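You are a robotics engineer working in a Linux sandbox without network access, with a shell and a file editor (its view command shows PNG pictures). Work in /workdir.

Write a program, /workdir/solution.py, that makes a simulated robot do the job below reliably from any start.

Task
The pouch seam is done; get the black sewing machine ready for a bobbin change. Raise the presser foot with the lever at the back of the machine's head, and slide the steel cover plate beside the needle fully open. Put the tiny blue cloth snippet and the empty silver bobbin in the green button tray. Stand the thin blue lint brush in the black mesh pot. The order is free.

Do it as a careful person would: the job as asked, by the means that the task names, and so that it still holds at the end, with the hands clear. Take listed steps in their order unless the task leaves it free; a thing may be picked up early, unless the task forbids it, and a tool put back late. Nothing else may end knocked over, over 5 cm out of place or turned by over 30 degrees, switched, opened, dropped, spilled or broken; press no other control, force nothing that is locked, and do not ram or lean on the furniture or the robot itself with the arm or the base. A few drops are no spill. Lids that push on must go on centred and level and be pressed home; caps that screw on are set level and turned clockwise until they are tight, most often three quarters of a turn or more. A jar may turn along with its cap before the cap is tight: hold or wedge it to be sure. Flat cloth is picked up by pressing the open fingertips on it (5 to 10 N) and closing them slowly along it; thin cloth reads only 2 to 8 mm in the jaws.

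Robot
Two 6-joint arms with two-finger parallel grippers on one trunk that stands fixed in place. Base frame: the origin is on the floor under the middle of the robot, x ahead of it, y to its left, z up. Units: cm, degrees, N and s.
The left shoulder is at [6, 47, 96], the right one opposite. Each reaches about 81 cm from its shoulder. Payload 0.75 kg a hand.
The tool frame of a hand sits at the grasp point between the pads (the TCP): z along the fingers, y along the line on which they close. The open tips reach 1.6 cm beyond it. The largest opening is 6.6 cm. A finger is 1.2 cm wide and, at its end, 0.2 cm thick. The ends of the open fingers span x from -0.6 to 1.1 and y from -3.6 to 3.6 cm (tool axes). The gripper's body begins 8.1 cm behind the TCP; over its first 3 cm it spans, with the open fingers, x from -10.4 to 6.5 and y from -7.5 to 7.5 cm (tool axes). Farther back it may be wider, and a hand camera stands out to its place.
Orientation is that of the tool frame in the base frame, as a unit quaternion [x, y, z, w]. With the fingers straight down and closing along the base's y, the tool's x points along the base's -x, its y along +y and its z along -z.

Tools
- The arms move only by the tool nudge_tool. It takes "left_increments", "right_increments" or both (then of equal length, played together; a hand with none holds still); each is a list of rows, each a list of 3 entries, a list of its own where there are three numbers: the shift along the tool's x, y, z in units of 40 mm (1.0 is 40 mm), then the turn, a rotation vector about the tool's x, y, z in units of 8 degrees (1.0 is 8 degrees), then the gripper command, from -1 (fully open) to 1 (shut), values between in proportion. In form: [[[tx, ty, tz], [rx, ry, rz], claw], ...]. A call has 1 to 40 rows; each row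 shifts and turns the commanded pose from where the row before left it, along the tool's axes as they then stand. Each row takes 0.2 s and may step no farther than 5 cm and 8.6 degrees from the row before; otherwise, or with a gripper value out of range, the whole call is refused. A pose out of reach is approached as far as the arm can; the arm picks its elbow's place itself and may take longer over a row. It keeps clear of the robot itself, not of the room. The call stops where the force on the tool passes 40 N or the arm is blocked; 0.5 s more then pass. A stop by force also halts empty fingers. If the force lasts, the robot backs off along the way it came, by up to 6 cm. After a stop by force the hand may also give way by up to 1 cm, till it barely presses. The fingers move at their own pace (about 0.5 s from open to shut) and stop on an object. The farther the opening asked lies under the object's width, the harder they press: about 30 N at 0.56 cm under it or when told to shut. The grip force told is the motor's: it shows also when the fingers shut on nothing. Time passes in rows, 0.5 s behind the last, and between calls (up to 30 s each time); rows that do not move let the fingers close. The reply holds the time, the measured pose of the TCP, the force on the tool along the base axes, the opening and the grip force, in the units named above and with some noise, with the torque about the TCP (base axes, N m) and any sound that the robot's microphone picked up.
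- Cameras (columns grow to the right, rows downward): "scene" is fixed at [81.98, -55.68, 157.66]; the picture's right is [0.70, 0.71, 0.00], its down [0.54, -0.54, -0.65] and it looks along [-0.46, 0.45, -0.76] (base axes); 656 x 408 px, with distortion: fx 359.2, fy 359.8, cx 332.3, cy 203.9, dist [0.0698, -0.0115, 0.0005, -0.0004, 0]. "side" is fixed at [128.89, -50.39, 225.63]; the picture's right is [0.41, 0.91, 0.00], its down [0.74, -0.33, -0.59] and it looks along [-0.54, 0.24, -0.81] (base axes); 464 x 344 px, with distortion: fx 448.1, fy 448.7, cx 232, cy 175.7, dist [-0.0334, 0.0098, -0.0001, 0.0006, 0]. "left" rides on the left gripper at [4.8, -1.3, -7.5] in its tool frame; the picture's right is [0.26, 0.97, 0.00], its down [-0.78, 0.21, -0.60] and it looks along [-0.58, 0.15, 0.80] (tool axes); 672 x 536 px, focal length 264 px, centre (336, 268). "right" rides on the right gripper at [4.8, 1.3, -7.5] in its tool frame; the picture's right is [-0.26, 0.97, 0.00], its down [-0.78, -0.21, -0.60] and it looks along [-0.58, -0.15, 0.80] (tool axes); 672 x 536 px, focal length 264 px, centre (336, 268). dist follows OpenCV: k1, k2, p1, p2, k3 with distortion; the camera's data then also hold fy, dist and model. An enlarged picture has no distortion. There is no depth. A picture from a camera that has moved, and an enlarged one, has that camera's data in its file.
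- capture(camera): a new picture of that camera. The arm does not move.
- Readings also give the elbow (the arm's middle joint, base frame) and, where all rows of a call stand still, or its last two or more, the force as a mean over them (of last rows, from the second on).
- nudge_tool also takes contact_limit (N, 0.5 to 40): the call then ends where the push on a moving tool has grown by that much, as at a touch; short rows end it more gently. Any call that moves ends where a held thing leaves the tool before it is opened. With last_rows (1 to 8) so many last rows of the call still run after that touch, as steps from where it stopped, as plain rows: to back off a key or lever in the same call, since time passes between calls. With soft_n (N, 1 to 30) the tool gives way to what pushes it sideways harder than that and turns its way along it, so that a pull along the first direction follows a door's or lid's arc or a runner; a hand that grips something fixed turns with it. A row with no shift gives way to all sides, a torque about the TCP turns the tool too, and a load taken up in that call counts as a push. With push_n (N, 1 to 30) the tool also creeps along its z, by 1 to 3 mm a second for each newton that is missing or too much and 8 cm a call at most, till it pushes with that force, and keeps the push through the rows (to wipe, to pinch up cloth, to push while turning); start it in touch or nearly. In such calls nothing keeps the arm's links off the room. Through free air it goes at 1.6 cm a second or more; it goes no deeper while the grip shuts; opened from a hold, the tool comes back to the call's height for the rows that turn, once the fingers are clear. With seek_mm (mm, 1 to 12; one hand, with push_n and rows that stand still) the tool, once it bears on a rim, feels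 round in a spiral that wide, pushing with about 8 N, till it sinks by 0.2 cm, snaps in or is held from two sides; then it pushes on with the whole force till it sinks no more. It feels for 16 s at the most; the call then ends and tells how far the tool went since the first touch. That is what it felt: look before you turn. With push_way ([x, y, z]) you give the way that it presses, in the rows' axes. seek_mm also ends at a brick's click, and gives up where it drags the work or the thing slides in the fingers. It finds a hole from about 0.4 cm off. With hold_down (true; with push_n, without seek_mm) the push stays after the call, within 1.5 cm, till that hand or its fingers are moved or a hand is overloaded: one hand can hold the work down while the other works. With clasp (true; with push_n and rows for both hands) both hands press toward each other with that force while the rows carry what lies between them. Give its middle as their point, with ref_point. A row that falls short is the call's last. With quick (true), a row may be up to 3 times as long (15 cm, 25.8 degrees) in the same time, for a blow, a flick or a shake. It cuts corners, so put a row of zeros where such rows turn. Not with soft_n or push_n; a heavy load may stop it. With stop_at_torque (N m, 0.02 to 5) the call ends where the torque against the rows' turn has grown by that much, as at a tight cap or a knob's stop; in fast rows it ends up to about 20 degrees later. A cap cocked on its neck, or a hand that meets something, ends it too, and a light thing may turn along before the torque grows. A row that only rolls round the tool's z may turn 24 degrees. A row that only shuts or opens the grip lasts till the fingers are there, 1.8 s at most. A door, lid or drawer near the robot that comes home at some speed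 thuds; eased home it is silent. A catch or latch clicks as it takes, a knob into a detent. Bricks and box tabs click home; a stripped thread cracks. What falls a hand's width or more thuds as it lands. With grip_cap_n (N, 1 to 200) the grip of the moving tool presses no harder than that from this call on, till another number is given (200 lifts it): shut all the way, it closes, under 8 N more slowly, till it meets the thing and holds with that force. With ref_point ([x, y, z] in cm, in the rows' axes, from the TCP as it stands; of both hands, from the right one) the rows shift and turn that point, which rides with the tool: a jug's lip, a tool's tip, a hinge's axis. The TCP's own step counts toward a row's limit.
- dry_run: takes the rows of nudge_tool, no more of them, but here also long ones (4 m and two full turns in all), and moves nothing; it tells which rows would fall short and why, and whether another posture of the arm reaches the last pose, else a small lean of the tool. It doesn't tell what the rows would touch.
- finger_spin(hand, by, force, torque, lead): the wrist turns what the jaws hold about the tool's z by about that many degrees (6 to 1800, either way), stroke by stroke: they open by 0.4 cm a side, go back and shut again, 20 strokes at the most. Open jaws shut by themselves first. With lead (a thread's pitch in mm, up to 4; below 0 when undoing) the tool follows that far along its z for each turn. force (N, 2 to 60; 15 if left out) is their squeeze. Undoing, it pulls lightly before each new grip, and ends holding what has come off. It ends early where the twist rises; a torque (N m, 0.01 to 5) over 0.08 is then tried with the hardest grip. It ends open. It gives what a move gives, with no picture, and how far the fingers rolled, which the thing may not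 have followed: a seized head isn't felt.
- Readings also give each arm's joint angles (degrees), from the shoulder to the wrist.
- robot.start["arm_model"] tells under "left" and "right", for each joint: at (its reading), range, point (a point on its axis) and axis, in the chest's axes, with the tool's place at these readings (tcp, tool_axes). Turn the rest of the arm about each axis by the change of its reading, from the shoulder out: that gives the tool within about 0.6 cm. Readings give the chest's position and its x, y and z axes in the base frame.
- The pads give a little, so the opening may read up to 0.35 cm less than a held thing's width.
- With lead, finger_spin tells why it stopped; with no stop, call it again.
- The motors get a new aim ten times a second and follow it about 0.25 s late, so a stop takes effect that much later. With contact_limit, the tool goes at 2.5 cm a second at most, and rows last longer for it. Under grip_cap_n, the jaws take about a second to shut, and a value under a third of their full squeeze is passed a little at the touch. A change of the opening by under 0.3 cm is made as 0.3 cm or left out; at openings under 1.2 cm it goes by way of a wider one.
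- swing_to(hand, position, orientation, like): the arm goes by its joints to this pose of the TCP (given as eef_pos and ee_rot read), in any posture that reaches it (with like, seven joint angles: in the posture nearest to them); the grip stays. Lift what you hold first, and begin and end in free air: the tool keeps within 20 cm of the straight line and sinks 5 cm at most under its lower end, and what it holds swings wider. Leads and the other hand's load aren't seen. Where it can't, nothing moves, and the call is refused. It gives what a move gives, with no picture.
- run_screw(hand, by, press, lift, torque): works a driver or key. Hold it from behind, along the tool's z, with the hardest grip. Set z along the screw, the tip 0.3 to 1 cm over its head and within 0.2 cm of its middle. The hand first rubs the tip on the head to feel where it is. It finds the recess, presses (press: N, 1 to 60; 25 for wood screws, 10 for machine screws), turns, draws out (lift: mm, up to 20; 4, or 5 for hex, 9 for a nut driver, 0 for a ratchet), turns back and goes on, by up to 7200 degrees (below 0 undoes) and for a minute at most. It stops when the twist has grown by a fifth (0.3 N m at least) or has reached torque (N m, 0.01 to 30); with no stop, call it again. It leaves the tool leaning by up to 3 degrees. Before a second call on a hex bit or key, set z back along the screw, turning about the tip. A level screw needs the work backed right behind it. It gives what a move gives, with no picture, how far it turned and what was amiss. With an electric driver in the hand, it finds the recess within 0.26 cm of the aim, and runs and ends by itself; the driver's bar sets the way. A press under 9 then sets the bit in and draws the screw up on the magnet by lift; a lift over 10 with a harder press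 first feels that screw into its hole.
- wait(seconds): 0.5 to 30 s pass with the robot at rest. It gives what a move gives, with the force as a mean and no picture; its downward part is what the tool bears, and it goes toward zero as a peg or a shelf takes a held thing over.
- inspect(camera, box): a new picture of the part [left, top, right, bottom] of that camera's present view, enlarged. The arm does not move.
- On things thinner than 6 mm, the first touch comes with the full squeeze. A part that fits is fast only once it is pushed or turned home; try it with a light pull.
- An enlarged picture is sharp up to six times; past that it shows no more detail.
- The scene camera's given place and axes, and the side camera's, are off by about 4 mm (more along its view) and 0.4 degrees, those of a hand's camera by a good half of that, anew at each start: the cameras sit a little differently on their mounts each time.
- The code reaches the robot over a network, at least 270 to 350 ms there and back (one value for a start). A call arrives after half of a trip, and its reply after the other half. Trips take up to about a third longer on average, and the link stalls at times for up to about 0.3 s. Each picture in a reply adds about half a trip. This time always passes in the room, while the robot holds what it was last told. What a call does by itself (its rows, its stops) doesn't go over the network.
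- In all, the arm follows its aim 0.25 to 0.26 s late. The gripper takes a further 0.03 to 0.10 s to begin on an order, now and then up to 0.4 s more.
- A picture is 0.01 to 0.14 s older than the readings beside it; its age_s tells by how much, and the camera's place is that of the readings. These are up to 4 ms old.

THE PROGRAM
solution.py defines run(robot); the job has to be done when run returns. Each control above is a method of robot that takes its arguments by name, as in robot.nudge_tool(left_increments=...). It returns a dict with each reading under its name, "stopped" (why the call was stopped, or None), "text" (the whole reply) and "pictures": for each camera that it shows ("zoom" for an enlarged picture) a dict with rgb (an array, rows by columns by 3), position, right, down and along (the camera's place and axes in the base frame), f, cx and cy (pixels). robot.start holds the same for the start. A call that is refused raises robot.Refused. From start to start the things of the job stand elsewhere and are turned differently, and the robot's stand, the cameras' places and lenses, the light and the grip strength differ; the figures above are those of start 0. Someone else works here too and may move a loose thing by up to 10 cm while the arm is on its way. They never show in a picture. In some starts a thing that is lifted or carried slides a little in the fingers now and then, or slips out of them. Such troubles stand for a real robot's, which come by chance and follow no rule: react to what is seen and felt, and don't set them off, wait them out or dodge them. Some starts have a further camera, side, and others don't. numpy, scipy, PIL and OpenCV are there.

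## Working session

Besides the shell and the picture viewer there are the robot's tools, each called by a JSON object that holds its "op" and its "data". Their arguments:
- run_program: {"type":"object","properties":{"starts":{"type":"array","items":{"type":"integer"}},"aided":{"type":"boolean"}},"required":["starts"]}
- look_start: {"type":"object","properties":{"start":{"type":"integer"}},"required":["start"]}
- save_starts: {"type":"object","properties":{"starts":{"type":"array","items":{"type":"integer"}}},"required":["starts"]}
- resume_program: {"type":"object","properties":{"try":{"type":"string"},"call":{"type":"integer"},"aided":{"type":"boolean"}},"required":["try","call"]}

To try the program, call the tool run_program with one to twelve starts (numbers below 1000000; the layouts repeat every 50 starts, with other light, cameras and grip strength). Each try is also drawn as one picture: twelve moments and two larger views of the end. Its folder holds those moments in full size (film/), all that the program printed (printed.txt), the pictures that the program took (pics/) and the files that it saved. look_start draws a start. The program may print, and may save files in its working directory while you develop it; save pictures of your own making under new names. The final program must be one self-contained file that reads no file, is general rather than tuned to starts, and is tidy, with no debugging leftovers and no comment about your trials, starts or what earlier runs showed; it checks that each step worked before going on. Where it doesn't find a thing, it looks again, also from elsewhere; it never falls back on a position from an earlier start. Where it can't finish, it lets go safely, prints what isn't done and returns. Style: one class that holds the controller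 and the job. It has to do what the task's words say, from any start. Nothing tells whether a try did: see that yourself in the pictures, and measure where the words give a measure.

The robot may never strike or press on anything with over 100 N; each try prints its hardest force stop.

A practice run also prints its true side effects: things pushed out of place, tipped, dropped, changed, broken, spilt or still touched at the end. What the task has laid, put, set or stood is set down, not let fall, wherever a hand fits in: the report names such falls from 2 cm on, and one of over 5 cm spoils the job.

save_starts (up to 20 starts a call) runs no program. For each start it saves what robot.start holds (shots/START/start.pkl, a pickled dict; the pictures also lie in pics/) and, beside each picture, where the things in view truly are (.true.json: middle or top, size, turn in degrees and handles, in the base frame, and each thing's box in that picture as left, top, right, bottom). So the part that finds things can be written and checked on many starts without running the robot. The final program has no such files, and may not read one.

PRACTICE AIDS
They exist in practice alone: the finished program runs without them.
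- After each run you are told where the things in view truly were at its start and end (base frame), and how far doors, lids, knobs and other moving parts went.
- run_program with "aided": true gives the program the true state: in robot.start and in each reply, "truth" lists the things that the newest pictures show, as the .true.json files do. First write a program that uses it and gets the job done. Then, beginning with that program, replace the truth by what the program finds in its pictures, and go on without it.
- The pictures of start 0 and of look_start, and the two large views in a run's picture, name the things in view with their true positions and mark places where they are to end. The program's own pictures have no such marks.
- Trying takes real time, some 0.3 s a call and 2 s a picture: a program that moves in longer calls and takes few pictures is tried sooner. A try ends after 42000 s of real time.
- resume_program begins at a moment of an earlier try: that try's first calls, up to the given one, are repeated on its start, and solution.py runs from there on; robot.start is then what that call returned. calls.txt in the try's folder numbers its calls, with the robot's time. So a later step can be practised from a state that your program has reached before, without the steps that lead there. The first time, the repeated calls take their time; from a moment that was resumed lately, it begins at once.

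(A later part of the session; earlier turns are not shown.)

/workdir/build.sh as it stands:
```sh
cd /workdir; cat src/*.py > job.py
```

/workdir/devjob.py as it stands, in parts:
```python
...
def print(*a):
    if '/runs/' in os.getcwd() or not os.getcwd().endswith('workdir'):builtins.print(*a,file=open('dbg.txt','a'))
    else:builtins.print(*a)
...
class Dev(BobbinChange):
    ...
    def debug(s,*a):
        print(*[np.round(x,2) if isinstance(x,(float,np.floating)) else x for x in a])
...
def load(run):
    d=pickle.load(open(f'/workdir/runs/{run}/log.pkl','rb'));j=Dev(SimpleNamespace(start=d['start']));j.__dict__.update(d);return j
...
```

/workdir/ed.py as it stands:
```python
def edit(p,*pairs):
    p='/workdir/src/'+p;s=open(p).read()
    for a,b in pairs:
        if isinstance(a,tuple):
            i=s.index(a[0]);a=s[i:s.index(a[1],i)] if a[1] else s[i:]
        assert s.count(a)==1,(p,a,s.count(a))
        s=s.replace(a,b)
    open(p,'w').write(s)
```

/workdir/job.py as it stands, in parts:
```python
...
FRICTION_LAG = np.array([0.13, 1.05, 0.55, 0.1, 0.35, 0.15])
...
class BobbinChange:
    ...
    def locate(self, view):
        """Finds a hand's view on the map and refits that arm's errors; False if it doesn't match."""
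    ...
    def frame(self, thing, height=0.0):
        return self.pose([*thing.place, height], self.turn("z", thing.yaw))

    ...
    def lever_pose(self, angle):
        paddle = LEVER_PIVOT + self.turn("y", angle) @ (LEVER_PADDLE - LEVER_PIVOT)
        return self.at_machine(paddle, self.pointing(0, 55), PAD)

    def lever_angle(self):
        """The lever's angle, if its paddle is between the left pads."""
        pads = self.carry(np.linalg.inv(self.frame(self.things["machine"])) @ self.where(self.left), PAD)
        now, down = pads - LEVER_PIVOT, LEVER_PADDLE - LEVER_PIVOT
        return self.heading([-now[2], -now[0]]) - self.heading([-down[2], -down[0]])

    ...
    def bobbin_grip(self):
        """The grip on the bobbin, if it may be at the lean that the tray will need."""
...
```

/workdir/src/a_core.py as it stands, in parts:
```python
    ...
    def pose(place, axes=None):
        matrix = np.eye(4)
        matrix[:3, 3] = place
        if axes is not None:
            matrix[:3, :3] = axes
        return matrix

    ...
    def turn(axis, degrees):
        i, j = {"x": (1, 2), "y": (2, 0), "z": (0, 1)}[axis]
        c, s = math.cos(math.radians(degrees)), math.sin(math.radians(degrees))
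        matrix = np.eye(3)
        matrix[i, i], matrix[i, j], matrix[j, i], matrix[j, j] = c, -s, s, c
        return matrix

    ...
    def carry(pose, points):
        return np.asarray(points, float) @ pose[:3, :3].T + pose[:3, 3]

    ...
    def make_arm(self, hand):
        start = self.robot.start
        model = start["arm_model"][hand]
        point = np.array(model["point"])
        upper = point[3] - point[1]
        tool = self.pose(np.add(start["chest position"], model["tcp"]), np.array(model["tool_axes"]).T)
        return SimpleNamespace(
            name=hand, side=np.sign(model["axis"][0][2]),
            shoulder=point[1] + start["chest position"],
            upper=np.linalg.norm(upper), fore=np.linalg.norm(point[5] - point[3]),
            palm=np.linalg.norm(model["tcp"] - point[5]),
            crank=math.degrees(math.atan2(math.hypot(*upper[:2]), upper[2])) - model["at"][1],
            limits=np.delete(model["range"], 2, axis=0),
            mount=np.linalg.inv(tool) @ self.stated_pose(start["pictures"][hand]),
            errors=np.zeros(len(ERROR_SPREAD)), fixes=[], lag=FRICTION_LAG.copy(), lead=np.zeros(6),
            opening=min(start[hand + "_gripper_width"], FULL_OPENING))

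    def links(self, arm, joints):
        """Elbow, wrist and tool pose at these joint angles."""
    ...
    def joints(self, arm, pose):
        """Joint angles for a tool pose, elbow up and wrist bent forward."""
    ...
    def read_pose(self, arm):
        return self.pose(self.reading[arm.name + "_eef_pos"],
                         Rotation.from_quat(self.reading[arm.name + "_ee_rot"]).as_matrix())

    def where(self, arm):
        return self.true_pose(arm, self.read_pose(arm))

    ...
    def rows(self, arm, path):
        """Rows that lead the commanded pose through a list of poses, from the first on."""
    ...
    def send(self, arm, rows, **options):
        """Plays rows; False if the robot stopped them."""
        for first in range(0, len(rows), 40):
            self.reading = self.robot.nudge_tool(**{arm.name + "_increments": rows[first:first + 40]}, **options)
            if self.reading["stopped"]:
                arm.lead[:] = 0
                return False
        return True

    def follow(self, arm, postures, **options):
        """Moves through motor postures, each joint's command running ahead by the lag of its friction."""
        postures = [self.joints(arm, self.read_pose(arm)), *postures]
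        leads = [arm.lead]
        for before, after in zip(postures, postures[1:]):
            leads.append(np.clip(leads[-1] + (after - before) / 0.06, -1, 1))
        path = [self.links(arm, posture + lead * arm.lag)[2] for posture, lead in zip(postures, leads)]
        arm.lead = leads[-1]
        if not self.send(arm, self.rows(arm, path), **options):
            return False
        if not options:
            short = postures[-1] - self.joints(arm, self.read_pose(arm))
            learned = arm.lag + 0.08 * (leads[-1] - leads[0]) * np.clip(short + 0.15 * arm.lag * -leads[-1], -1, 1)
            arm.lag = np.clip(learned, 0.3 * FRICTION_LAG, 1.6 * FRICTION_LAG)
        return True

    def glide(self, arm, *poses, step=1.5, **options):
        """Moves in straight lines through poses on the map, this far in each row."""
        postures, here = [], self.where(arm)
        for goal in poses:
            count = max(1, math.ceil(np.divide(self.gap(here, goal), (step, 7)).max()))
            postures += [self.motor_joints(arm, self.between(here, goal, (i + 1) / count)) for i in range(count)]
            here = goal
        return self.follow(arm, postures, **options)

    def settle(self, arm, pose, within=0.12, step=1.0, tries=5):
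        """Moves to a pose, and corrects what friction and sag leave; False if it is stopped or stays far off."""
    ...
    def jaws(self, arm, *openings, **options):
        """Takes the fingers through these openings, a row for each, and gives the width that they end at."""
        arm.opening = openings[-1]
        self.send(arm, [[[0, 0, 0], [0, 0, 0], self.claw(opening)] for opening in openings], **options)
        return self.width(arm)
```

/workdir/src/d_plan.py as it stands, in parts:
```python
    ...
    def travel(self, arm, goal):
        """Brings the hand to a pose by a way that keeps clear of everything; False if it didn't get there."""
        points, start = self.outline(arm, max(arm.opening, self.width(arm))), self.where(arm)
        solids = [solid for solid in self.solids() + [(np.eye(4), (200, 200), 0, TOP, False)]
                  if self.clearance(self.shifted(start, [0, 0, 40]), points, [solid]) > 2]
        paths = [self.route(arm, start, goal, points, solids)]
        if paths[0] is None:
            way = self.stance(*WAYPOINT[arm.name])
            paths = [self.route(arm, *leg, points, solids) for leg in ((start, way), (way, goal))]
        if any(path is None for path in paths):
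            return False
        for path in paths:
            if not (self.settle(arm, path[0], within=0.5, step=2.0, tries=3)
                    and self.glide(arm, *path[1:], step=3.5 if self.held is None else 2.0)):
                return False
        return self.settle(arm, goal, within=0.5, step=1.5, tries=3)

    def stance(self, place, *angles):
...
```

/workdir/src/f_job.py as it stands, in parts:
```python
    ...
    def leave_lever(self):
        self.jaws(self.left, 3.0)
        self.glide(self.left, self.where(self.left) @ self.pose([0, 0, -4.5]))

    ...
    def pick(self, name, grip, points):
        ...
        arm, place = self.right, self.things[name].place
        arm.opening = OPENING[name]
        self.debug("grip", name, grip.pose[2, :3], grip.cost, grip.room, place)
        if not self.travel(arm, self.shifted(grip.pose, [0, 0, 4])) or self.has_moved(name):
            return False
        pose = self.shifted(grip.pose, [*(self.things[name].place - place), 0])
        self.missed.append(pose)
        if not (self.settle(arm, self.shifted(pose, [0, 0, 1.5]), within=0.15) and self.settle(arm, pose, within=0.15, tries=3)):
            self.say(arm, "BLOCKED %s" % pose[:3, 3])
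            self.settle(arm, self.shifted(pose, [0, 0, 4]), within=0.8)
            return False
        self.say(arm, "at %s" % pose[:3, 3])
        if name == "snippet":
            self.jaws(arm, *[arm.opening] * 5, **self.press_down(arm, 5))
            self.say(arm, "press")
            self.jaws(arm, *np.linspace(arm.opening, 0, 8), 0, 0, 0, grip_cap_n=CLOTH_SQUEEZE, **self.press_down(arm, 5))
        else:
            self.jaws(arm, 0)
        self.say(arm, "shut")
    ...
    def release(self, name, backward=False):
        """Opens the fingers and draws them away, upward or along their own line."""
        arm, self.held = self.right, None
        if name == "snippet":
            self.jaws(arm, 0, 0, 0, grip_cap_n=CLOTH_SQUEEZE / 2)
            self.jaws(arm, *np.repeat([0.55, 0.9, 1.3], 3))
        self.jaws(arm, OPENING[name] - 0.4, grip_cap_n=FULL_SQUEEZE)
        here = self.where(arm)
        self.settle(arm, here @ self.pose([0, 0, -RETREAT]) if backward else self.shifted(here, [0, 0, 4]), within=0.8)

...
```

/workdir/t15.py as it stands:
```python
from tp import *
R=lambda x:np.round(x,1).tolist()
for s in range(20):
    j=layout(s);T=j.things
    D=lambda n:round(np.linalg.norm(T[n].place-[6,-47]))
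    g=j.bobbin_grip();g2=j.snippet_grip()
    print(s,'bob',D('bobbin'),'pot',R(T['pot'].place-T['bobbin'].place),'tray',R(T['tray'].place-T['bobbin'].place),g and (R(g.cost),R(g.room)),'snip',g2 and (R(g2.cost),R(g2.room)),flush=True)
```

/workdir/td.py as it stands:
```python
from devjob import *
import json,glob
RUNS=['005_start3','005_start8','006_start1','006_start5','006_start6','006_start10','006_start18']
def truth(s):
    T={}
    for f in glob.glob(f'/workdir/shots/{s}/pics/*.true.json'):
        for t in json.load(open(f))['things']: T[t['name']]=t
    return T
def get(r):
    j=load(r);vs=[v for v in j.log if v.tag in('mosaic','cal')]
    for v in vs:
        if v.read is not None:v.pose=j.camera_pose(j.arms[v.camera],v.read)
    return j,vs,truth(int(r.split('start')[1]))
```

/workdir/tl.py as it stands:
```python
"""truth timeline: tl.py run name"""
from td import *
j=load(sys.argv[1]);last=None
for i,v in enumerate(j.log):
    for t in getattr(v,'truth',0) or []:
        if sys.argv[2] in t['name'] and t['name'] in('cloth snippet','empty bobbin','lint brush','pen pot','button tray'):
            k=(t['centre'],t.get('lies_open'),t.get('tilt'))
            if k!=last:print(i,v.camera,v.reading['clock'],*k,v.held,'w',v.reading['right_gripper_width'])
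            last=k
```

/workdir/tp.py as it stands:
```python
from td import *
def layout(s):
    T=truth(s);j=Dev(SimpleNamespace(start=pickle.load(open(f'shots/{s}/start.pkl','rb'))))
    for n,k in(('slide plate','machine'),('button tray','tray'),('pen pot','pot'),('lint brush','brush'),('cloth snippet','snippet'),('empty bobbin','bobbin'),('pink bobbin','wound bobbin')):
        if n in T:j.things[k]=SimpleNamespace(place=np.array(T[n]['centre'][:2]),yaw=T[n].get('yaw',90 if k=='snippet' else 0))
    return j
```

{"op": "run_program", "data": {"starts": [18,2,4,5,9,10], "aided": true}}

```text
start 18: the program ran to its end; ended at 490 s after 246 calls; force stops 0; side effects: none; picture: runs/016_start18/film.png
truly, at the start (base frame, cm): presser foot lever middle [39.9, 20.3, 83.9], turned to -0.0 degrees (shut 0.0, open 80.0); slide plate middle [45.0, 15.6, 75.9], slid to 0.0 (shut 0.0, open 5.2); cloth snippet middle [42.2, -2.9, 76.0], its own corners [[42.8, -3.7, 75.8], [42.5, -1.6, 75.8], [41.7, -1.5, 76.0], [41.8, -4.0, 76.2]], 100% lying open; button tray middle [61.4, -7.9, 77.1], turned -19.0 degrees; empty bobbin middle [59.2, -16.8, 76.4], turned -17.0 degrees; lint brush middle [37.3, -11.7, 76.2], turned 36.0 degrees; pen pot middle [56.7, -25.7, 80.7], turned -79.0 degrees; foot pressure screw middle [43.2, 20.4, 95.6], turned to 0.0 degrees (shut -180.0, open 180.0); thread take-up lever middle [45.0, 18.7, 92.0], slid to -0.0 (shut -3.5, open 1.2); thread tension dial middle [43.1, 17.8, 86.1], turned to 0.0 degrees (shut -120.0, open 120.0); needle bar middle [44.6, 20.1, 86.5], slid to 0.77 (shut -0.3, open 2.9); presser foot middle [43.4, 20.0, 81.6], slid to -0.0 (shut 0.0, open 1.0); navy thread spool middle [45.0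, 41.8, 96.8], turned 90.0 degrees; pink bobbin middle [39.0, -28.4, 76.4], turned 90.0 degrees; table leaf middle [47.9, -15.1, 74.9], turned to -0.0 degrees (shut 0.0, open 119.0); bobbin winder lever middle [41.9, 46.2, 95.4], turned to 0.0 degrees (shut 0.0, open 50.0)
truly, at the end (base frame, cm): presser foot lever middle [38.0, 20.3, 88.2], turned to 80.0 degrees (shut 0.0, open 80.0); slide plate middle [45.0, 10.5, 75.9], slid to 5.17 (shut 0.0, open 5.2); cloth snippet middle [61.5, -7.8, 77.1], its own corners [[61.9, -7.4, 76.9], [61.5, -7.1, 77.0], [60.8, -7.5, 76.6], [62.0, -8.5, 76.6]], 74% lying open; button tray middle [61.4, -7.9, 77.1], turned -19.0 degrees; empty bobbin middle [63.1, -6.4, 77.0], turned 49.0 degrees; lint brush middle [56.4, -24.7, 82.8], turned 86.0 degrees; pen pot middle [56.7, -26.0, 80.7], turned -78.0 degrees; hand crank middle [45.0, 59.8, 95.6], turned to -0.0 degrees (shut 0.0, open 360.0); bobbin winder lever middle [41.9, 46.2, 95.4], turned to 0.0 degrees (shut 0.0, open 50.0); pink bobbin middle [39.0, -28.4, 76.4], turned 90.0 degrees; hand wheel middle [45.0, 51.9, 90.3], turned to -0.0 degrees (shut 0.0, open 360.0); black thread spool middle [32.9, 92.4, 77.9], turned 90.0 degrees
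truly, parts that move: presser foot lever turns from 0 (shut) to 80 (open) degrees: -0 at the start, -0 to 80 on the way, 80 at the end; slide plate slides from 0 (shut) to 52 (open) mm: 0 at the start, 0 to 52 on the way, 51.7 at the end; foot pressure screw turns from -180 (shut) to 180 (open) degrees: 0 at the start, 0 to 0 on the way, 0 at the end; thread take-up lever slides from -35 (shut) to 12 (open) mm: -0 at the start, -0 to -0 on the way, -0 at the end; thread tension dial turns from -120 (shut) to 120 (open) degrees: 0 at the start, 0 to 0 on the way, 0 at the end; needle bar slides from -3 (shut) to 29 (open) mm: 7.7 at the start, 7.7 to 7.7 on the way, 7.7 at the end; presser foot slides from 0 (shut) to 10 (open) mm: -0 at the start, -0 to 8.3 on the way, 8.3 at the end; table leaf turns from 0 (shut) to 119 (open) degrees: -0 at the start, -0 to -0 on the way, -0 at the end
All done.

start 2: the program ran to its end; ended at 401 s after 183 calls; force stops 0; side effects: none; picture: runs/016_start2/film.png
truly, at the start (base frame, cm): presser foot lever middle [39.9, 15.3, 83.9], turned to -0.0 degrees (shut 0.0, open 80.0); slide plate middle [45.0, 10.6, 75.9], slid to 0.0 (shut 0.0, open 5.2); cloth snippet middle [42.2, -7.9, 76.0], its own corners [[42.8, -8.7, 75.8], [42.5, -6.6, 75.8], [41.7, -6.5, 76.0], [41.8, -9.0, 76.2]], 100% lying open; button tray middle [58.7, -14.3, 77.1], turned -2.0 degrees; empty bobbin middle [49.9, -22.6, 76.4], turned -148.0 degrees; lint brush middle [39.2, -21.8, 76.2], turned -90.0 degrees; pen pot middle [60.8, -36.4, 80.7], turned 49.0 degrees; foot pressure screw middle [43.2, 15.4, 95.6], turned to 0.0 degrees (shut -180.0, open 180.0); thread take-up lever middle [45.0, 13.7, 92.0], slid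 to -0.0 (shut -3.5, open 1.2); thread tension dial middle [43.1, 12.8, 86.1], turned to 0.0 degrees (shut -120.0, open 120.0); needle bar middle [44.6, 15.1, 86.5], slid to 0.77 (shut -0.3, open 2.9); presser foot middle [43.4, 15.0, 81.6], slid to -0.0 (shut 0.0, open 1.0); navy thread spool middle [45.0, 36.8, 96.8], turned 90.0 degrees; pink bobbin middle [33.2, -30.0, 76.4], turned 90.0 degrees; bobbin winder lever middle [41.9, 41.2, 95.4], turned to 0.0 degrees (shut 0.0, open 50.0); winder spindle middle [46.2, 40.8, 95.0], turned to 0.0 degrees (shut 0.0, open 360.0)
truly, at the end (base frame, cm): presser foot lever middle [38.0, 15.3, 88.2], turned to 80.0 degrees (shut 0.0, open 80.0); slide plate middle [45.0, 5.4, 75.9], slid to 5.2 (shut 0.0, open 5.2); cloth snippet middle [58.9, -14.0, 76.9], its own corners [[59.4, -13.9, 76.8], [59.0, -13.4, 76.6], [58.2, -13.5, 76.6], [58.7, -14.8, 76.6]], 72% lying open; button tray middle [58.7, -14.3, 77.1], turned -2.0 degrees; empty bobbin middle [60.8, -14.3, 77.1], turned -122.0 degrees; lint brush middle [60.8, -36.5, 83.7], turned 56.0 degrees; pen pot middle [60.8, -36.4, 80.7], turned 49.0 degrees; hand crank middle [45.0, 54.8, 95.6], turned to -0.0 degrees (shut 0.0, open 360.0); pink bobbin middle [33.2, -30.0, 76.4], turned 90.0 degrees; black thread spool middle [32.9, 87.4, 77.9], turned 90.0 degrees; white thread spool middle [37.2, 84.4, 77.9], turned 90.0 degrees
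truly, parts that move: presser foot lever turns from 0 (shut) to 80 (open) degrees: -0 at the start, -0 to 80 on the way, 80 at the end; slide plate slides from 0 (shut) to 52 (open) mm: 0 at the start, 0 to 52 on the way, 52 at the end; foot pressure screw turns from -180 (shut) to 180 (open) degrees: 0 at the start, 0 to 0 on the way, 0 at the end; thread take-up lever slides from -35 (shut) to 12 (open) mm: -0 at the start, -0 to -0 on the way, -0 at the end; thread tension dial turns from -120 (shut) to 120 (open) degrees: 0 at the start, 0 to 0 on the way, 0 at the end; needle bar slides from -3 (shut) to 29 (open) mm: 7.7 at the start, 7.7 to 7.7 on the way, 7.7 at the end; presser foot slides from 0 (shut) to 10 (open) mm: -0 at the start, -0 to 8.3 on the way, 8.3 at the end; bobbin winder lever turns from 0 (shut) to 50 (open) degrees: 0 at the start, 0 to 0 on the way, 0 at the end
All done.

start 4: the program ran to its end; ended at 483 s after 234 calls; force stops 1, the hardest at 47 N; side effects: none; picture: runs/016_start4/film.png
truly, at the start (base frame, cm): presser foot lever middle [34.9, 20.3, 83.9], turned to -0.0 degrees (shut 0.0, open 80.0); slide plate middle [40.0, 15.6, 75.9], slid to 0.0 (shut 0.0, open 5.2); cloth snippet middle [37.2, -2.8, 76.0], its own corners [[37.8, -3.7, 75.8], [37.5, -1.6, 75.8], [36.7, -1.5, 76.0], [36.8, -4.0, 76.2]], 100% lying open; button tray middle [56.2, -2.2, 77.1], turned 93.0 degrees; empty bobbin middle [51.1, -20.0, 76.4], turned -21.0 degrees; lint brush middle [43.8, -4.5, 76.2], turned -137.0 degrees; pen pot middle [51.7, -31.7, 80.7], turned -7.0 degrees; foot pressure screw middle [38.2, 20.4, 95.6], turned to 0.0 degrees (shut -180.0, open 180.0); thread take-up lever middle [40.0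, 18.7, 92.0], slid to -0.0 (shut -3.5, open 1.2); thread tension dial middle [38.1, 17.8, 86.1], turned to 0.0 degrees (shut -120.0, open 120.0); needle bar middle [39.6, 20.1, 86.5], slid to 0.77 (shut -0.3, open 2.9); presser foot middle [38.4, 20.0, 81.6], slid to -0.0 (shut 0.0, open 1.0); navy thread spool middle [40.0, 41.8, 96.8], turned 90.0 degrees; bobbin winder lever middle [36.8, 46.2, 95.4], turned to 0.0 degrees (shut 0.0, open 50.0); winder spindle middle [41.2, 45.8, 95.0], turned to 0.0 degrees (shut 0.0, open 360.0); button middle [53.5, 0.7, 76.4], turned 24.0 degrees
truly, at the end (base frame, cm): presser foot lever middle [33.0, 20.3, 88.2], turned to 80.0 degrees (shut 0.0, open 80.0); slide plate middle [40.0, 10.6, 75.9], slid to 5.09 (shut 0.0, open 5.2); cloth snippet middle [57.9, 1.0, 76.7], its own corners [[57.5, 1.5, 76.3], [57.8, 0.2, 76.4], [58.0, -0.2, 77.2], [58.5, 1.7, 76.2]], 77% lying open; button tray middle [56.2, -2.2, 77.1], turned 93.0 degrees; empty bobbin middle [55.0, -3.3, 77.1], turned 29.0 degrees; lint brush middle [52.3, -32.0, 83.7], turned 124.0 degrees; pen pot middle [51.7, -31.7, 80.7], turned -7.0 degrees; hand crank middle [40.0, 59.8, 95.6], turned to -0.0 degrees (shut 0.0, open 360.0); bobbin winder lever middle [36.8, 46.2, 95.4], turned to 0.0 degrees (shut 0.0, open 50.0); pink thread spool middle [29.5, 83.0, 77.9], turned 90.0 degrees; hand wheel middle [40.0, 51.9, 90.3], turned to -0.0 degrees (shut 0.0, open 360.0); winder spindle middle [41.2, 45.8, 95.0], turned to 0.0 degrees (shut 0.0, open 360.0); pink bobbin middle [30.8, -25.0, 76.4], turned 90.0 degrees; black thread spool middle [27.9, 92.4, 77.9], turned 90.0 degrees; navy thread spool middle [40.0, 41.8, 96.8], turned 90.0 degrees; white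 thread spool middle [32.2, 89.4, 77.9], turned 90.0 degrees
truly, parts that move: presser foot lever turns from 0 (shut) to 80 (open) degrees: -0 at the start, -0 to 80 on the way, 80 at the end; slide plate slides from 0 (shut) to 52 (open) mm: 0 at the start, 0 to 52 on the way, 50.9 at the end; foot pressure screw turns from -180 (shut) to 180 (open) degrees: 0 at the start, 0 to 0 on the way, 0 at the end; thread take-up lever slides from -35 (shut) to 12 (open) mm: -0 at the start, -0 to -0 on the way, -0 at the end; thread tension dial turns from -120 (shut) to 120 (open) degrees: 0 at the start, 0 to 0 on the way, 0 at the end; needle bar slides from -3 (shut) to 29 (open) mm: 7.7 at the start, 7.7 to 7.7 on the way, 7.7 at the end; presser foot slides from 0 (shut) to 10 (open) mm: -0 at the start, -0 to 8.3 on the way, 8.3 at the end; bobbin winder lever turns from 0 (shut) to 50 (open) degrees: 0 at the start, 0 to 0 on the way, 0 at the end
All done.

start 5: the program ran to its end; ended at 380 s after 177 calls; force stops 0; side effects: none; picture: runs/016_start5/film.png
truly, at the start (base frame, cm): presser foot lever middle [34.9, 20.3, 83.9], turned to -0.0 degrees (shut 0.0, open 80.0); slide plate middle [40.0, 15.6, 75.9], slid to 0.0 (shut 0.0, open 5.2); cloth snippet middle [37.2, -2.9, 76.0], its own corners [[37.8, -3.7, 75.8], [37.5, -1.6, 75.8], [36.7, -1.5, 76.0], [36.8, -4.0, 76.2]], 100% lying open; button tray middle [55.2, -17.2, 77.1], turned 71.0 degrees; empty bobbin middle [46.1, -27.4, 76.4], turned 42.0 degrees; lint brush middle [34.4, -11.3, 76.2], turned -95.0 degrees; pen pot middle [55.2, -30.2, 80.7], turned -75.0 degrees; foot pressure screw middle [38.2, 20.4, 95.6], turned to 0.0 degrees (shut -180.0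, open 180.0); thread take-up lever middle [40.0, 18.7, 92.0], slid to -0.0 (shut -3.5, open 1.2); thread tension dial middle [38.1, 17.8, 86.1], turned to 0.0 degrees (shut -120.0, open 120.0); needle bar middle [39.6, 20.1, 86.5], slid to 0.77 (shut -0.3, open 2.9); presser foot middle [38.4, 20.0, 81.6], slid to -0.0 (shut 0.0, open 1.0); navy thread spool middle [40.0, 41.8, 96.8], turned 90.0 degrees; table leaf middle [42.9, -15.1, 74.9], turned to -0.0 degrees (shut 0.0, open 119.0); pink bobbin middle [34.0, -34.5, 76.4], turned 90.0 degrees; button middle [51.8, -19.1, 76.4], turned -72.0 degrees
truly, at the end (base frame, cm): presser foot lever middle [33.0, 20.3, 88.2], turned to 80.0 degrees (shut 0.0, open 80.0); slide plate middle [40.0, 10.5, 75.9], slid to 5.15 (shut 0.0, open 5.2); cloth snippet middle [54.9, -17.0, 76.7], its own corners [[55.5, -17.8, 77.0], [55.1, -15.7, 76.6], [54.2, -15.7, 76.5], [54.4, -18.2, 76.7]], 100% lying open; button tray middle [55.2, -17.2, 77.1], turned 71.0 degrees; empty bobbin middle [55.6, -15.1, 77.2], turned 123.0 degrees; lint brush middle [55.9, -31.0, 82.6], turned -61.0 degrees; pen pot middle [55.2, -30.2, 80.7], turned -75.0 degrees; hand crank middle [40.0, 59.8, 95.6], turned to -0.0 degrees (shut 0.0, open 360.0); pink bobbin middle [34.0, -34.5, 76.4], turned 90.0 degrees; bobbin winder lever middle [36.9, 46.2, 95.4], turned to 0.0 degrees (shut 0.0, open 50.0); pink thread spool middle [29.5, 83.0, 77.9], turned 90.0 degrees; hand wheel middle [40.0, 51.9, 90.3], turned to -0.0 degrees (shut 0.0, open 360.0); winder spindle middle [41.2, 45.8, 95.0], turned to 0.0 degrees (shut 0.0, open 360.0); black thread spool middle [27.9, 92.4, 77.9], turned 90.0 degrees; navy thread spool middle [40.0, 41.8,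 96.8], turned 90.0 degrees; white thread spool middle [32.2, 89.4, 77.9], turned 90.0 degrees
truly, parts that move: presser foot lever turns from 0 (shut) to 80 (open) degrees: -0 at the start, -0 to 80 on the way, 80 at the end; slide plate slides from 0 (shut) to 52 (open) mm: 0 at the start, 0 to 52 on the way, 51.5 at the end; foot pressure screw turns from -180 (shut) to 180 (open) degrees: 0 at the start, 0 to 0 on the way, 0 at the end; thread take-up lever slides from -35 (shut) to 12 (open) mm: -0 at the start, -0 to -0 on the way, -0 at the end; thread tension dial turns from -120 (shut) to 120 (open) degrees: 0 at the start, 0 to 0 on the way, 0 at the end; needle bar slides from -3 (shut) to 29 (open) mm: 7.7 at the start, 7.7 to 7.7 on the way, 7.7 at the end; presser foot slides from 0 (shut) to 10 (open) mm: -0 at the start, -0 to 8.3 on the way, 8.3 at the end; table leaf turns from 0 (shut) to 119 (open) degrees: -0 at the start, -0 to -0 on the way, -0 at the end
All done.

start 9: the program ran to its end; ended at 409 s after 187 calls; force stops 0; side effects: none; picture: runs/016_start9/film.png
truly, at the start (base frame, cm): presser foot lever middle [39.9, 15.3, 83.9], turned to -0.0 degrees (shut 0.0, open 80.0); slide plate middle [45.0, 10.6, 75.9], slid to 0.0 (shut 0.0, open 5.2); cloth snippet middle [42.2, -7.9, 76.0], its own corners [[42.8, -8.7, 75.8], [42.5, -6.6, 75.8], [41.7, -6.5, 76.0], [41.8, -9.0, 76.2]], 100% lying open; button tray middle [60.0, -11.0, 77.1], turned 9.0 degrees; empty bobbin middle [51.0, -11.5, 76.4], turned 105.0 degrees; lint brush middle [39.5, -22.9, 76.2], turned -84.0 degrees; pen pot middle [55.8, -32.0, 80.7], turned -87.0 degrees; foot pressure screw middle [43.2, 15.4, 95.6], turned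 to 0.0 degrees (shut -180.0, open 180.0); thread take-up lever middle [45.0, 13.7, 92.0], slid to -0.0 (shut -3.5, open 1.2); thread tension dial middle [43.1, 12.8, 86.1], turned to 0.0 degrees (shut -120.0, open 120.0); needle bar middle [44.6, 15.1, 86.5], slid to 0.77 (shut -0.3, open 2.9); presser foot middle [43.4, 15.0, 81.6], slid to -0.0 (shut 0.0, open 1.0); navy thread spool middle [45.0, 36.8, 96.8], turned 90.0 degrees; pink bobbin middle [31.9, -30.0, 76.4], turned 90.0 degrees; bobbin winder lever middle [41.9, 41.2, 95.4], turned to 0.0 degrees (shut 0.0, open 50.0); winder spindle middle [46.2, 40.8, 95.0], turned to 0.0 degrees (shut 0.0, open 360.0)
truly, at the end (base frame, cm): presser foot lever middle [38.0, 15.3, 88.2], turned to 80.0 degrees (shut 0.0, open 80.0); slide plate middle [45.0, 5.4, 75.9], slid to 5.19 (shut 0.0, open 5.2); cloth snippet middle [60.3, -11.3, 76.9], its own corners [[60.7, -11.3, 76.7], [60.5, -10.8, 76.5], [59.7, -10.5, 76.6], [60.0, -12.1, 76.6]], 74% lying open; button tray middle [60.0, -11.0, 77.1], turned 9.0 degrees; empty bobbin middle [62.2, -10.6, 77.1], turned 124.0 degrees; lint brush middle [55.9, -32.0, 83.7], turned 24.0 degrees; pen pot middle [55.8, -32.0, 80.7], turned -87.0 degrees; pink bobbin middle [31.9, -30.0, 76.4], turned 90.0 degrees; hand crank middle [45.0, 54.8, 95.6], turned to -0.0 degrees (shut 0.0, open 360.0); pink thread spool middle [34.5, 78.0, 77.9], turned 90.0 degrees; black thread spool middle [32.9, 87.4, 77.9], turned 90.0 degrees; white thread spool middle [37.2, 84.4, 77.9], turned 90.0 degrees
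truly, parts that move: presser foot lever turns from 0 (shut) to 80 (open) degrees: -0 at the start, -0 to 80 on the way, 80 at the end; slide plate slides from 0 (shut) to 52 (open) mm: 0 at the start, 0 to 52 on the way, 51.9 at the end; foot pressure screw turns from -180 (shut) to 180 (open) degrees: 0 at the start, 0 to 0 on the way, 0 at the end; thread take-up lever slides from -35 (shut) to 12 (open) mm: -0 at the start, -0 to -0 on the way, -0 at the end; thread tension dial turns from -120 (shut) to 120 (open) degrees: 0 at the start, 0 to 0 on the way, 0 at the end; needle bar slides from -3 (shut) to 29 (open) mm: 7.7 at the start, 7.7 to 7.7 on the way, 7.7 at the end; presser foot slides from 0 (shut) to 10 (open) mm: -0 at the start, -0 to 8.3 on the way, 8.3 at the end; bobbin winder lever turns from 0 (shut) to 50 (open) degrees: 0 at the start, 0 to 0 on the way, 0 at the end
All done.

start 10: the program ran to its end; ended at 433 s after 199 calls; force stops 0; side effects: none; picture: runs/016_start10/film.png
truly, at the start (base frame, cm): presser foot lever middle [34.9, 25.3, 83.9], turned to -0.0 degrees (shut 0.0, open 80.0); slide plate middle [40.0, 20.6, 75.9], slid to 0.0 (shut 0.0, open 5.2); cloth snippet middle [37.2, 2.1, 76.0], its own corners [[37.8, 1.3, 75.8], [37.5, 3.4, 75.8], [36.7, 3.5, 76.0], [36.8, 1.0, 76.2]], 100% lying open; button tray middle [49.4, 6.8, 77.1], turned -149.0 degrees; empty bobbin middle [51.2, -4.1, 76.4], turned 168.0 degrees; lint brush middle [36.3, -16.6, 76.2], turned -103.0 degrees; pen pot middle [48.2, -27.8, 80.7], turned -47.0 degrees; foot pressure screw middle [38.2, 25.4, 95.6], turned to 0.0 degrees (shut -180.0, open 180.0); thread take-up lever middle [40.0, 23.7, 92.0], slid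 to -0.0 (shut -3.5, open 1.2); thread tension dial middle [38.1, 22.8, 86.1], turned to 0.0 degrees (shut -120.0, open 120.0); needle bar middle [39.6, 25.1, 86.5], slid to 0.77 (shut -0.3, open 2.9); presser foot middle [38.4, 25.0, 81.6], slid to -0.0 (shut 0.0, open 1.0); navy thread spool middle [40.0, 46.8, 96.8], turned 90.0 degrees; button middle [46.1, 8.2, 76.4], turned -80.0 degrees; button middle [48.6, 9.6, 76.4], turned -117.0 degrees; button middle [50.6, 10.9, 76.5], turned -154.0 degrees
truly, at the end (base frame, cm): presser foot lever middle [33.0, 25.3, 88.2], turned to 80.0 degrees (shut 0.0, open 80.0); slide plate middle [40.0, 15.4, 75.9], slid to 5.19 (shut 0.0, open 5.2); cloth snippet middle [49.3, 6.0, 76.7], its own corners [[49.0, 5.2, 76.3], [50.5, 6.7, 76.7], [50.0, 7.3, 77.0], [48.3, 5.5, 77.1]], 100% lying open; button tray middle [49.4, 6.8, 77.1], turned -149.0 degrees; empty bobbin middle [51.5, 8.3, 77.2], turned 125.0 degrees; lint brush middle [48.5, -28.8, 82.6], turned -62.0 degrees; pen pot middle [48.2, -27.8, 80.7], turned -47.0 degrees; hand crank middle [40.0, 64.8, 95.6], turned to -0.0 degrees (shut 0.0, open 360.0); bobbin winder lever middle [36.9, 51.2, 95.4], turned to 0.0 degrees (shut 0.0, open 50.0); hand wheel middle [40.0, 56.9, 90.3], turned to -0.0 degrees (shut 0.0, open 360.0); winder spindle middle [41.2, 50.8, 95.0], turned to 0.0 degrees (shut 0.0, open 360.0); navy thread spool middle [40.0, 46.8, 96.8], turned 90.0 degrees; pink thread spool middle [29.5, 88.0, 77.9], turned 90.0 degrees; black thread spool middle [27.9, 97.4, 77.9], turned 90.0 degrees; white thread spool middle [32.2, 94.4, 77.9], turned 90.0 degrees
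truly, parts that move: presser foot lever turns from 0 (shut) to 80 (open) degrees: -0 at the start, -0 to 80 on the way, 80 at the end; slide plate slides from 0 (shut) to 52 (open) mm: 0 at the start, 0 to 52 on the way, 51.9 at the end; foot pressure screw turns from -180 (shut) to 180 (open) degrees: 0 at the start, 0 to 0 on the way, 0 at the end; thread take-up lever slides from -35 (shut) to 12 (open) mm: -0 at the start, -0 to -0 on the way, -0 at the end; thread tension dial turns from -120 (shut) to 120 (open) degrees: 0 at the start, 0 to 0 on the way, 0 at the end; needle bar slides from -3 (shut) to 29 (open) mm: 7.7 at the start, 7.7 to 7.7 on the way, 7.7 at the end; presser foot slides from 0 (shut) to 10 (open) mm: -0 at the start, -0 to 8.3 on the way, 8.3 at the end; hand crank turns from 0 (shut) to 360 (open) degrees: -0 at the start, -0 to -0 on the way, -0 at the end
All done.
```

```bash
cd /workdir
cat > anom.sh <<'E'
for r in runs/$1_*; do echo "## $(basename $r)"; grep -E "^(grip|spot|stroke|plate|BLOCKED|LOST|over False|over True (True|None)|  STOP|  locate.*False|== .* False|in pot)" $r/dbg.txt | sed 's/np.float64//g; s/ F \[/ F[/; s/ q .*//' | cut -c1-110 | tr '\n' '|' ; echo; done
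E
sh anom.sh 016; grep -B3 -A3 STOP runs/016_start4/dbg.txt | cut -c1-200; python tl.py 016_start4 snippet; cat v/t15.txt
```

```text
## 016_start10
stroke left 1.33 6.2 12|plate 2.49 5.15|grip snippet [-0.34  0.   -0.94] 0.51 3.31 [36.91  2.47]|grip snippet [-0.26  0.   -0.97] 0.67 3.54 [37.35  1.99]|spot tray 3.57 1.11 [48.91  7.28]|grip bobbin [-0.77  0.   -0.64] 0.85 1.66 [50.9 -3.7]|spot tray 5.63 0.83 [48.98  7.29]|grip brush [-0.17 -0.   -0.98] 0.9 2.21 [ 36.03 -16.09]|spot pot 0.65 1.91 [ 47.9 -27.4]|in pot [(1.0), (1.0)] 1.0|
## 016_start18
stroke left 2.57 6.2 12|plate 2.27 5.2|grip snippet [-0.26  0.   -0.97] 0.43 2.03 [42.73 -1.99]|spot tray 4.13 1.29 [61.82 -6.8 ]|grip bobbin [-0.64  0.   -0.77] 3.77 0.4 [ 59.7 -15.9]|grip bobbin [-0.64  0.   -0.77] 0.6 2.33 [ 53.1 -16. ]|spot tray 5.7 0.9 [61.81 -7.01]|grip brush [ 0.17  0.   -0.98] 2.06 3.79 [ 37.81 -10.77]|spot pot 0.79 1.97 [ 57. -25.]|in pot [(1.0), (1.0)] 1.0|
## 016_start2
stroke right 2.59 6.2 12|plate 2.56 5.15|grip snippet [-0.  0. -1.] 0.05 4.05 [42.12 -7.79]|spot tray 1.51 1.4 [ 58.46 -14.06]|grip bobbin [-0.5   0.   -0.87] 0.45 2.83 [ 49.7 -22.5]|spot tray 2.29 1.44 [ 58.38 -14.21]|grip brush [-0.34 -0.   -0.94] 0.74 2.56 [ 39.05 -21.6 ]|spot pot 0.18 1.98 [ 60.9 -36.2]|in pot [(1.0), (1.0)] 1.0|
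## 016_start4
  STOP stopped in row 4 (left hand): the force on the tool passed its limit at 47 N (the readings are from aft|stroke left 1.69 6.2 12|plate 2.52 5.2|grip snippet [-0.09  0.   -1.  ] 0.15 2.89 [36.89 -2.25]|spot tray 3.5 1.03 [56.09 -1.79]|grip bobbin [-0.5   0.   -0.87] 0.43 2.74 [ 50.8 -19.5]|grip bobbin [-0.5   0.   -0.87] 0.46 2.94 [ 42. -16.]|spot tray 5.24 0.84 [55.87 -1.65]|grip brush [-0.34 -0.   -0.94] 0.59 3.38 [43.51 -3.83]|  STOP stopped in row 2 (right hand): the held thing left the tool; the commanded pose is now the measured one|grip brush [-0.34  0.   -0.94] 1.59 3.38 [43.16 -4.23]|spot pot 0.15 1.98 [ 51.6 -31.3]|in pot [(1.0), (1.0)] 1.0|
## 016_start5
stroke left 1.81 6.2 12|plate 2.35 5.05|grip snippet [-0.09  0.   -1.  ] 0.4 1.28 [38.43 -2.6 ]|spot tray 1.36 1.49 [ 55.96 -17.05]|grip bobbin [-0.34  0.   -0.94] 0.31 2.5 [ 47.  -27.2]|spot tray 2.42 1.13 [ 55.95 -17.16]|grip brush [-0.17 -0.   -0.98] 0.92 3.81 [ 35.49 -10.89]|spot pot 0.68 1.91 [ 56.3 -30. ]|in pot [(1.0), (1.0)] 1.0|
## 016_start9
stroke right 2.3 6.2 12|plate 2.49 5.15|grip snippet [-0.  0. -1.] 0.05 4.05 [42.17 -7.74]|spot tray 1.96 1.55 [ 59.58 -10.95]|grip bobbin [-0.64  0.   -0.77] 0.59 2.13 [ 50.9 -11.3]|spot tray 2.81 1.32 [ 59.71 -10.74]|grip brush [-0.34 -0.   -0.94] 0.73 3.38 [ 39.4  -22.65]|spot pot 0.17 1.98 [ 55.9 -31.6]|in pot [(1.0), (1.0)] 1.0|
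lever 74.49 19.45
lever 77.52 24.29
lever 79.95 30.16
  STOP stopped in row 4 (left hand): the force on the tool passed its limit at 47 N (the readings are from after the stop); the commanded pose is now the mea
== foot True 163.3
stroke left 1.69 6.2 12
press [40.08 14.19 77.52] t 183.6 p [40.22 14.04 77.73] F [3.6, -9.5, 16.4] w 0.0 25.7 q [ 55.  54.  66. -27.  83. -61.] 
--
grip brush [-0.34 -0.   -0.94] 0.59 3.38 [43.51 -3.83]
at [40.36 -6.75 77.72] t 404.2 p [40.52 -6.62 78.02] F [3.0, 2.5, 12.7] w 2.95 0.0 q [48. 39. 91. -2. 32.  9.] 
shut t 405.9 p [40.46 -6.52 78.03] F [1.5, 1.9, 13.4] w 1.2 33.0 q [48. 39. 91. -2. 32.  9.] 
  STOP stopped in row 2 (right hand): the held thing left the tool; the commanded pose is now the measured one
lifted t 409.9 p [40.42 -6.72 80.86] F [2.7, 2.6, 0.3] w 0.0 26.2 q [48. 35. 91. -0. 36.  7.] 
grip brush [-0.34  0.   -0.94] 1.59 3.38 [43.16 -4.23]
at [39.93 -7.17 77.72] t 438.8 p [40.09 -7.04 78.02] F [-1.0, -0.7, 9.1] w 3.0 0.0 q [48. 38. 93. -2. 31.  9.] 
0 scene 11.2 [37.2, -2.8, 76.0] 1.0 None None w 6.6
20 scene 259.0 [57.8, -1.0, 80.8] 0.5 None snippet w 0.2
21 right 259.0 [57.7, -1.0, 80.7] 0.47 None snippet w 0.2
22 scene 263.0 [57.8, -1.0, 76.9] 0.5 None snippet w 0.2
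23 right 263.0 [57.8, -1.0, 77.0] 0.54 None snippet w 0.2
24 right 275.8 [57.9, 1.0, 76.7] 0.77 None None w 6.55
Traceback (most recent call last):
  File "/workdir/t15.py", line 6, in <module>
    g=j.bobbin_grip();g2=j.snippet_grip()
  File "/workdir/job.py", line 1292, in bobbin_grip
    spot, options = self.tray_spot("bobbin"), []
                    ~~~~~~~~~~~~~~^^^^^^^^^^
  File "/workdir/job.py", line 1272, in tray_spot
    colours = np.concatenate([self.ring(tray.view, place, radius, BUTTON_TOP) for radius in (0.5, 1.0)])
                                        ^^^^^^^^^
AttributeError: 'types.SimpleNamespace' object has no attribute 'view'
```

```bash
cd /workdir && cat > t10.py <<'E'
from td import *
j=load('016_start4');a=j.left
M=np.linalg.inv(j.frame(j.things['machine']))
k=[i for i,m in enumerate(j.moves) if m[4]['stopped']][0]
for m in j.moves[k-6:k+10]:
    r=j.reading=m[4];print(r['clock'],len(m[1]),list(m[2]),j.carry(M@j.where(a),PAD),round(j.lever_angle()),r['left_gripper_width'],r['left_force'],(r['stopped'] or '')[:20],r.get('sound'))
print(j.carry(M@j.lever_pose(80),PAD))
E
python t10.py; sed -i "s/    j=layout(s);T=j.things/    j=layout(s);T=j.things;T['tray'].view=j.plain_view('scene')/" t15.py; python t15.py
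```

```text
144.8 4 [] [-8.9   4.66 86.56] 58 1.18 [2.2, -14.0, -17.3]  None
146.5 4 [] [-8.94  4.63 87.64] 69 1.18 [-10.0, -4.6, -13.8]  None
148.0 2 [] [-8.83  4.64 88.14] 74 1.18 [-15.5, -3.2, -11.3]  None
149.2 2 [] [-8.76  4.64 88.41] 77 1.18 [-23.1, 0.1, -7.5]  None
150.5 2 [] [-8.66  4.63 88.62] 80 1.18 [-27.8, -1.4, -11.6]  None
152.1 1 [] [-7.15  5.62 89.08] 92 2.98 [0.1, -0.1, -9.0]  None
153.7 4 [] [-7.98  5.83 90.29] 99 2.98 [-2.8, 5.7, 4.0] stopped in row 4 (le None
155.3 4 [] [-11.58   4.72  90.39] 86 2.98 [4.5, -12.3, -7.6]  None
156.4 1 [] [-11.76   4.81  90.89] 89 2.98 [4.0, -11.3, -7.3]  None
158.3 5 [] [-8.55  4.74 88.48] 79 2.98 [-5.4, 9.5, 4.5]  None
159.6 1 [] [-8.52  4.59 88.47] 79 1.15 [-6.5, 9.6, 5.2]  None
161.7 1 [] [-8.52  4.6  88.47] 79 2.95 [0.5, -2.0, 0.3]  None
163.3 4 [] [-12.16   4.71  91.18] 89 2.95 [4.3, -9.3, -8.0]  None
170.8 5 [] [-12.22   4.63  99.15] 118 0.0 [1.6, 0.3, -9.2]  None
177.6 29 [] [ 0.45 -3.85 80.14] -55 0.0 [-11.9, 17.8, 2.8]  None
179.2 4 [] [ 0.78 -1.67 78.1 ] -51 0.0 [-12.8, 16.8, 4.0]  None
[-8.41  4.7  88.57]Traceback (most recent call last):
  File "/workdir/t15.py", line 7, in <module>
    print(s,'bob',D('bobbin'),'pot',R(T['pot'].place-T['bobbin'].place),'tray',R(T['tray'].place-T['bobbin'].place),g and (R(g.cost),R(g.room)),'snip',g2 and (R(g2.cost),R(g2.room)),flush=True)
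    ~~~~~^^^^^^^^^^^^^^^^^^^^^^^^^^^^^^^^^^^^^^^^^^^^^^^^^^^^^^^^^^^^^^^^^^^^^^^^^^^^^^^^^^^^^^^^^^^^^^^^^^^^^^^^^^^^^^^^^^^^^^^^^^^^^^^^^^^^^^^^^^^^^^^^^^^^^^^^^^^^^^^^^^^^^^^^^^^^^^^^^^^^^^^^
TypeError: print() got an unexpected keyword argument 'flush'
```

```bash
cd /workdir && python - <<'E'
from ed import edit
edit('a_core.py',
('''lag=FRICTION_LAG.copy(), lead=np.zeros(6),
            opening=''','''lag=FRICTION_LAG.copy(), lead=np.zeros(6),
            excess=np.zeros(6), opening='''),
('''                arm.lead[:] = 0
''','''                arm.lead[:] = arm.excess[:] = 0
'''),
('''            short = postures[-1] - self.joints(arm, self.read_pose(arm))
''','''            short = postures[-1] - self.joints(arm, self.read_pose(arm))
            arm.excess += short
'''),
('''    def glide(self''','''    def ease_off(self, arm):
        """Takes back what the command has run ahead of a blocked arm, so that it doesn't spring when it comes free."""
        here = self.joints(arm, self.read_pose(arm))
        self.send(arm, self.rows(arm, [self.links(arm, here + share * arm.excess)[2] for share in (1, 0.5, 0)]))
        arm.excess[:] = 0

    def glide(self'''))
edit('d_plan.py',
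('''        return self.settle(arm, goal, within=0.5, step=1.5, tries=3)
''','''        arrived = self.settle(arm, goal, within=0.5, step=1.5, tries=3)
        arm.excess[:] = 0
        return arrived
'''))
edit('f_job.py',
('''        self.jaws(self.left, 3.0)
''','''        self.ease_off(self.left)
        self.say(self.left, "eased")
        self.jaws(self.left, 3.0)
        self.say(self.left, "let go")
'''),
('''        arm, self.held = self.right, None
''','''        arm, self.held = self.right, None
        self.debug("excess", arm.excess)
        self.ease_off(arm)
        self.say(arm, "eased")
'''),
('''            self.say(arm, "BLOCKED %s" % pose[:3, 3])
''','''            self.say(arm, "BLOCKED %s" % pose[:3, 3])
            self.ease_off(arm)
'''))
E
sh build.sh; sed -i 's/,flush=True//' t15.py; python t15.py
```

```text
0 bob 52 pot [8.7, -13.6] tray [8.6, 9.7] (0.4, 2.9) snip (0.0, 4.1)
1 bob 51 pot [-2.9, -22.4] tray [13.6, 7.5] (0.4, 2.2) snip (0.1, 3.5)
2 bob 50 pot [10.9, -13.8] tray [8.8, 8.3] (0.5, 2.9) snip (0.0, 4.1)
3 bob 60 pot [-15.3, -6.5] tray [-14.0, 17.6] (0.2, 3.1) snip (1.0, 1.2)
4 bob 53 pot [0.6, -11.7] tray [5.1, 17.8] (0.6, 2.3) snip (0.1, 2.9)
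5 bob 45 pot [9.1, -2.8] tray [9.1, 10.2] (0.3, 1.2) snip (0.5, 1.2)
6 bob 54 pot [1.8, -11.5] tray [0.6, 19.6] (0.4, 2.9) snip (0.1, 3.9)
7 bob 50 pot [3.2, -11.4] tray [3.2, 22.8] (0.6, 2.3) snip (0.1, 3.9)
8 bob 57 pot [-1.6, -14.9] tray [3.6, 10.3] (0.4, 1.5) snip (0.1, 4.1)
9 bob 57 pot [4.8, -20.5] tray [9.0, 0.5] (0.4, 2.7) snip (0.0, 4.1)
10 bob 62 pot [-3.0, -23.7] tray [-1.8, 10.9] (0.6, 2.3) snip (0.5, 3.5)
11 bob 64 pot [-13.6, -24.8] tray [-5.8, 10.8] (0.9, 2.3) snip (0.1, 3.9)
12 bob 61 pot [7.1, -20.0] tray [4.2, 10.4] (0.6, 2.3) snip (0.4, 3.5)
13 bob 60 pot [0.1, -13.2] tray [-1.4, 17.3] (0.6, 2.3) snip (0.1, 3.9)
14 bob 59 pot [-8.0, -7.7] tray [-13.6, 20.8] (2.2, 1.0) snip (1.0, 1.1)
15 bob 55 pot [-1.9, -16.7] tray [9.5, 9.1] (0.6, 2.3) snip (0.1, 3.9)
16 bob 58 pot [-13.1, -8.6] tray [-6.2, 25.9] (0.7, 2.2) snip (0.5, 3.5)
17 bob 61 pot [-1.3, -10.0] tray [-10.8, 19.1] (1.2, 1.8) snip (0.0, 2.7)
18 bob 61 pot [-2.5, -8.9] tray [2.2, 8.9] (4.8, 0.3) snip (0.4, 2.1)
19 bob 60 pot [-13.5, -11.6] tray [-8.0, 22.0] (0.4, 1.9) snip (0.1, 3.9)
```

```bash
cd /workdir && cat > t16.py <<'E'
from tp import *
j=layout(2);T=j.things
for n in('brush','snippet','wound bobbin'):T.pop(n,None)
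T['tray'].place=np.array([55,5.]);j.tray_spot=lambda *a:None
for D in(52,57,61,65):
  for gap in(9.2,10.5,12):
    row=[]
    for a in range(90,271,22):
        b=np.array([6,-47])+D*j.turn('z',28)[:2,0];T['bobbin'].place=b;T['pot'].place=b+gap*j.turn('z',28+a)[:2,0]
        g=j.bobbin_grip();row.append('  ---- ' if g is None else '%4.1f/%2d'%(g.room,np.degrees(np.arccos(-g.pose[2,2]))))
    print(D,gap,*row)
E
time python t16.py
```

```text
52 9.2  1.5/ 4  1.6/10  1.4/ 4  1.4/ 4  1.4/ 4  1.4/ 4  1.4/14  1.5/ 4  1.6/15
52 10.5  2.1/ 0  1.4/ 0  2.0/ 0  1.6/ 0  1.9/ 0  1.7/ 0  1.9/ 0  1.8/ 0  1.8/ 0
52 12  1.8/ 0  2.0/ 0  1.8/ 0  1.5/ 0  1.9/ 0  2.6/ 0  2.0/ 0  3.0/ 0  2.2/ 0
57 9.2  1.7/15  1.7/29  1.5/34  1.9/45  0.9/ 0  1.4/50  1.7/45  1.7/25  1.7/20
57 10.5  2.2/15  1.7/25  1.7/30  1.3/34  1.5/ 4  1.3/45  1.7/40  1.7/20  1.7/15
57 12  2.0/15  2.0/20  1.9/25  1.4/10  2.0/10  1.4/10  2.1/10  1.5/10  2.7/15
61 9.2  2.2/29  2.1/34  1.4/50  1.0/54   ----   0.7/37  1.7/45  1.4/34  1.6/29
61 10.5  2.9/29  1.7/40  1.3/45  1.0/54  0.8/14  1.5/17  1.7/40  2.0/34  1.6/25
61 12  1.8/25  1.7/29  1.4/34  1.7/50  1.1/15  1.3/24  1.6/50  1.3/34  2.5/25
65 9.2  1.4/34  1.7/45  1.4/50  0.2/56   ----    ----   0.9/54  1.2/50  2.3/40
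65 10.5  2.0/34  2.0/45  1.7/50  0.5/56   ----    ----   1.0/54  1.7/50  2.3/40
65 12  2.6/34  2.0/45  1.7/50  0.5/56 -0.1/33  0.7/28  1.6/50  1.6/40  2.0/34
real	0m29.419s
user	0m29.500s
sys	0m0.053s
```

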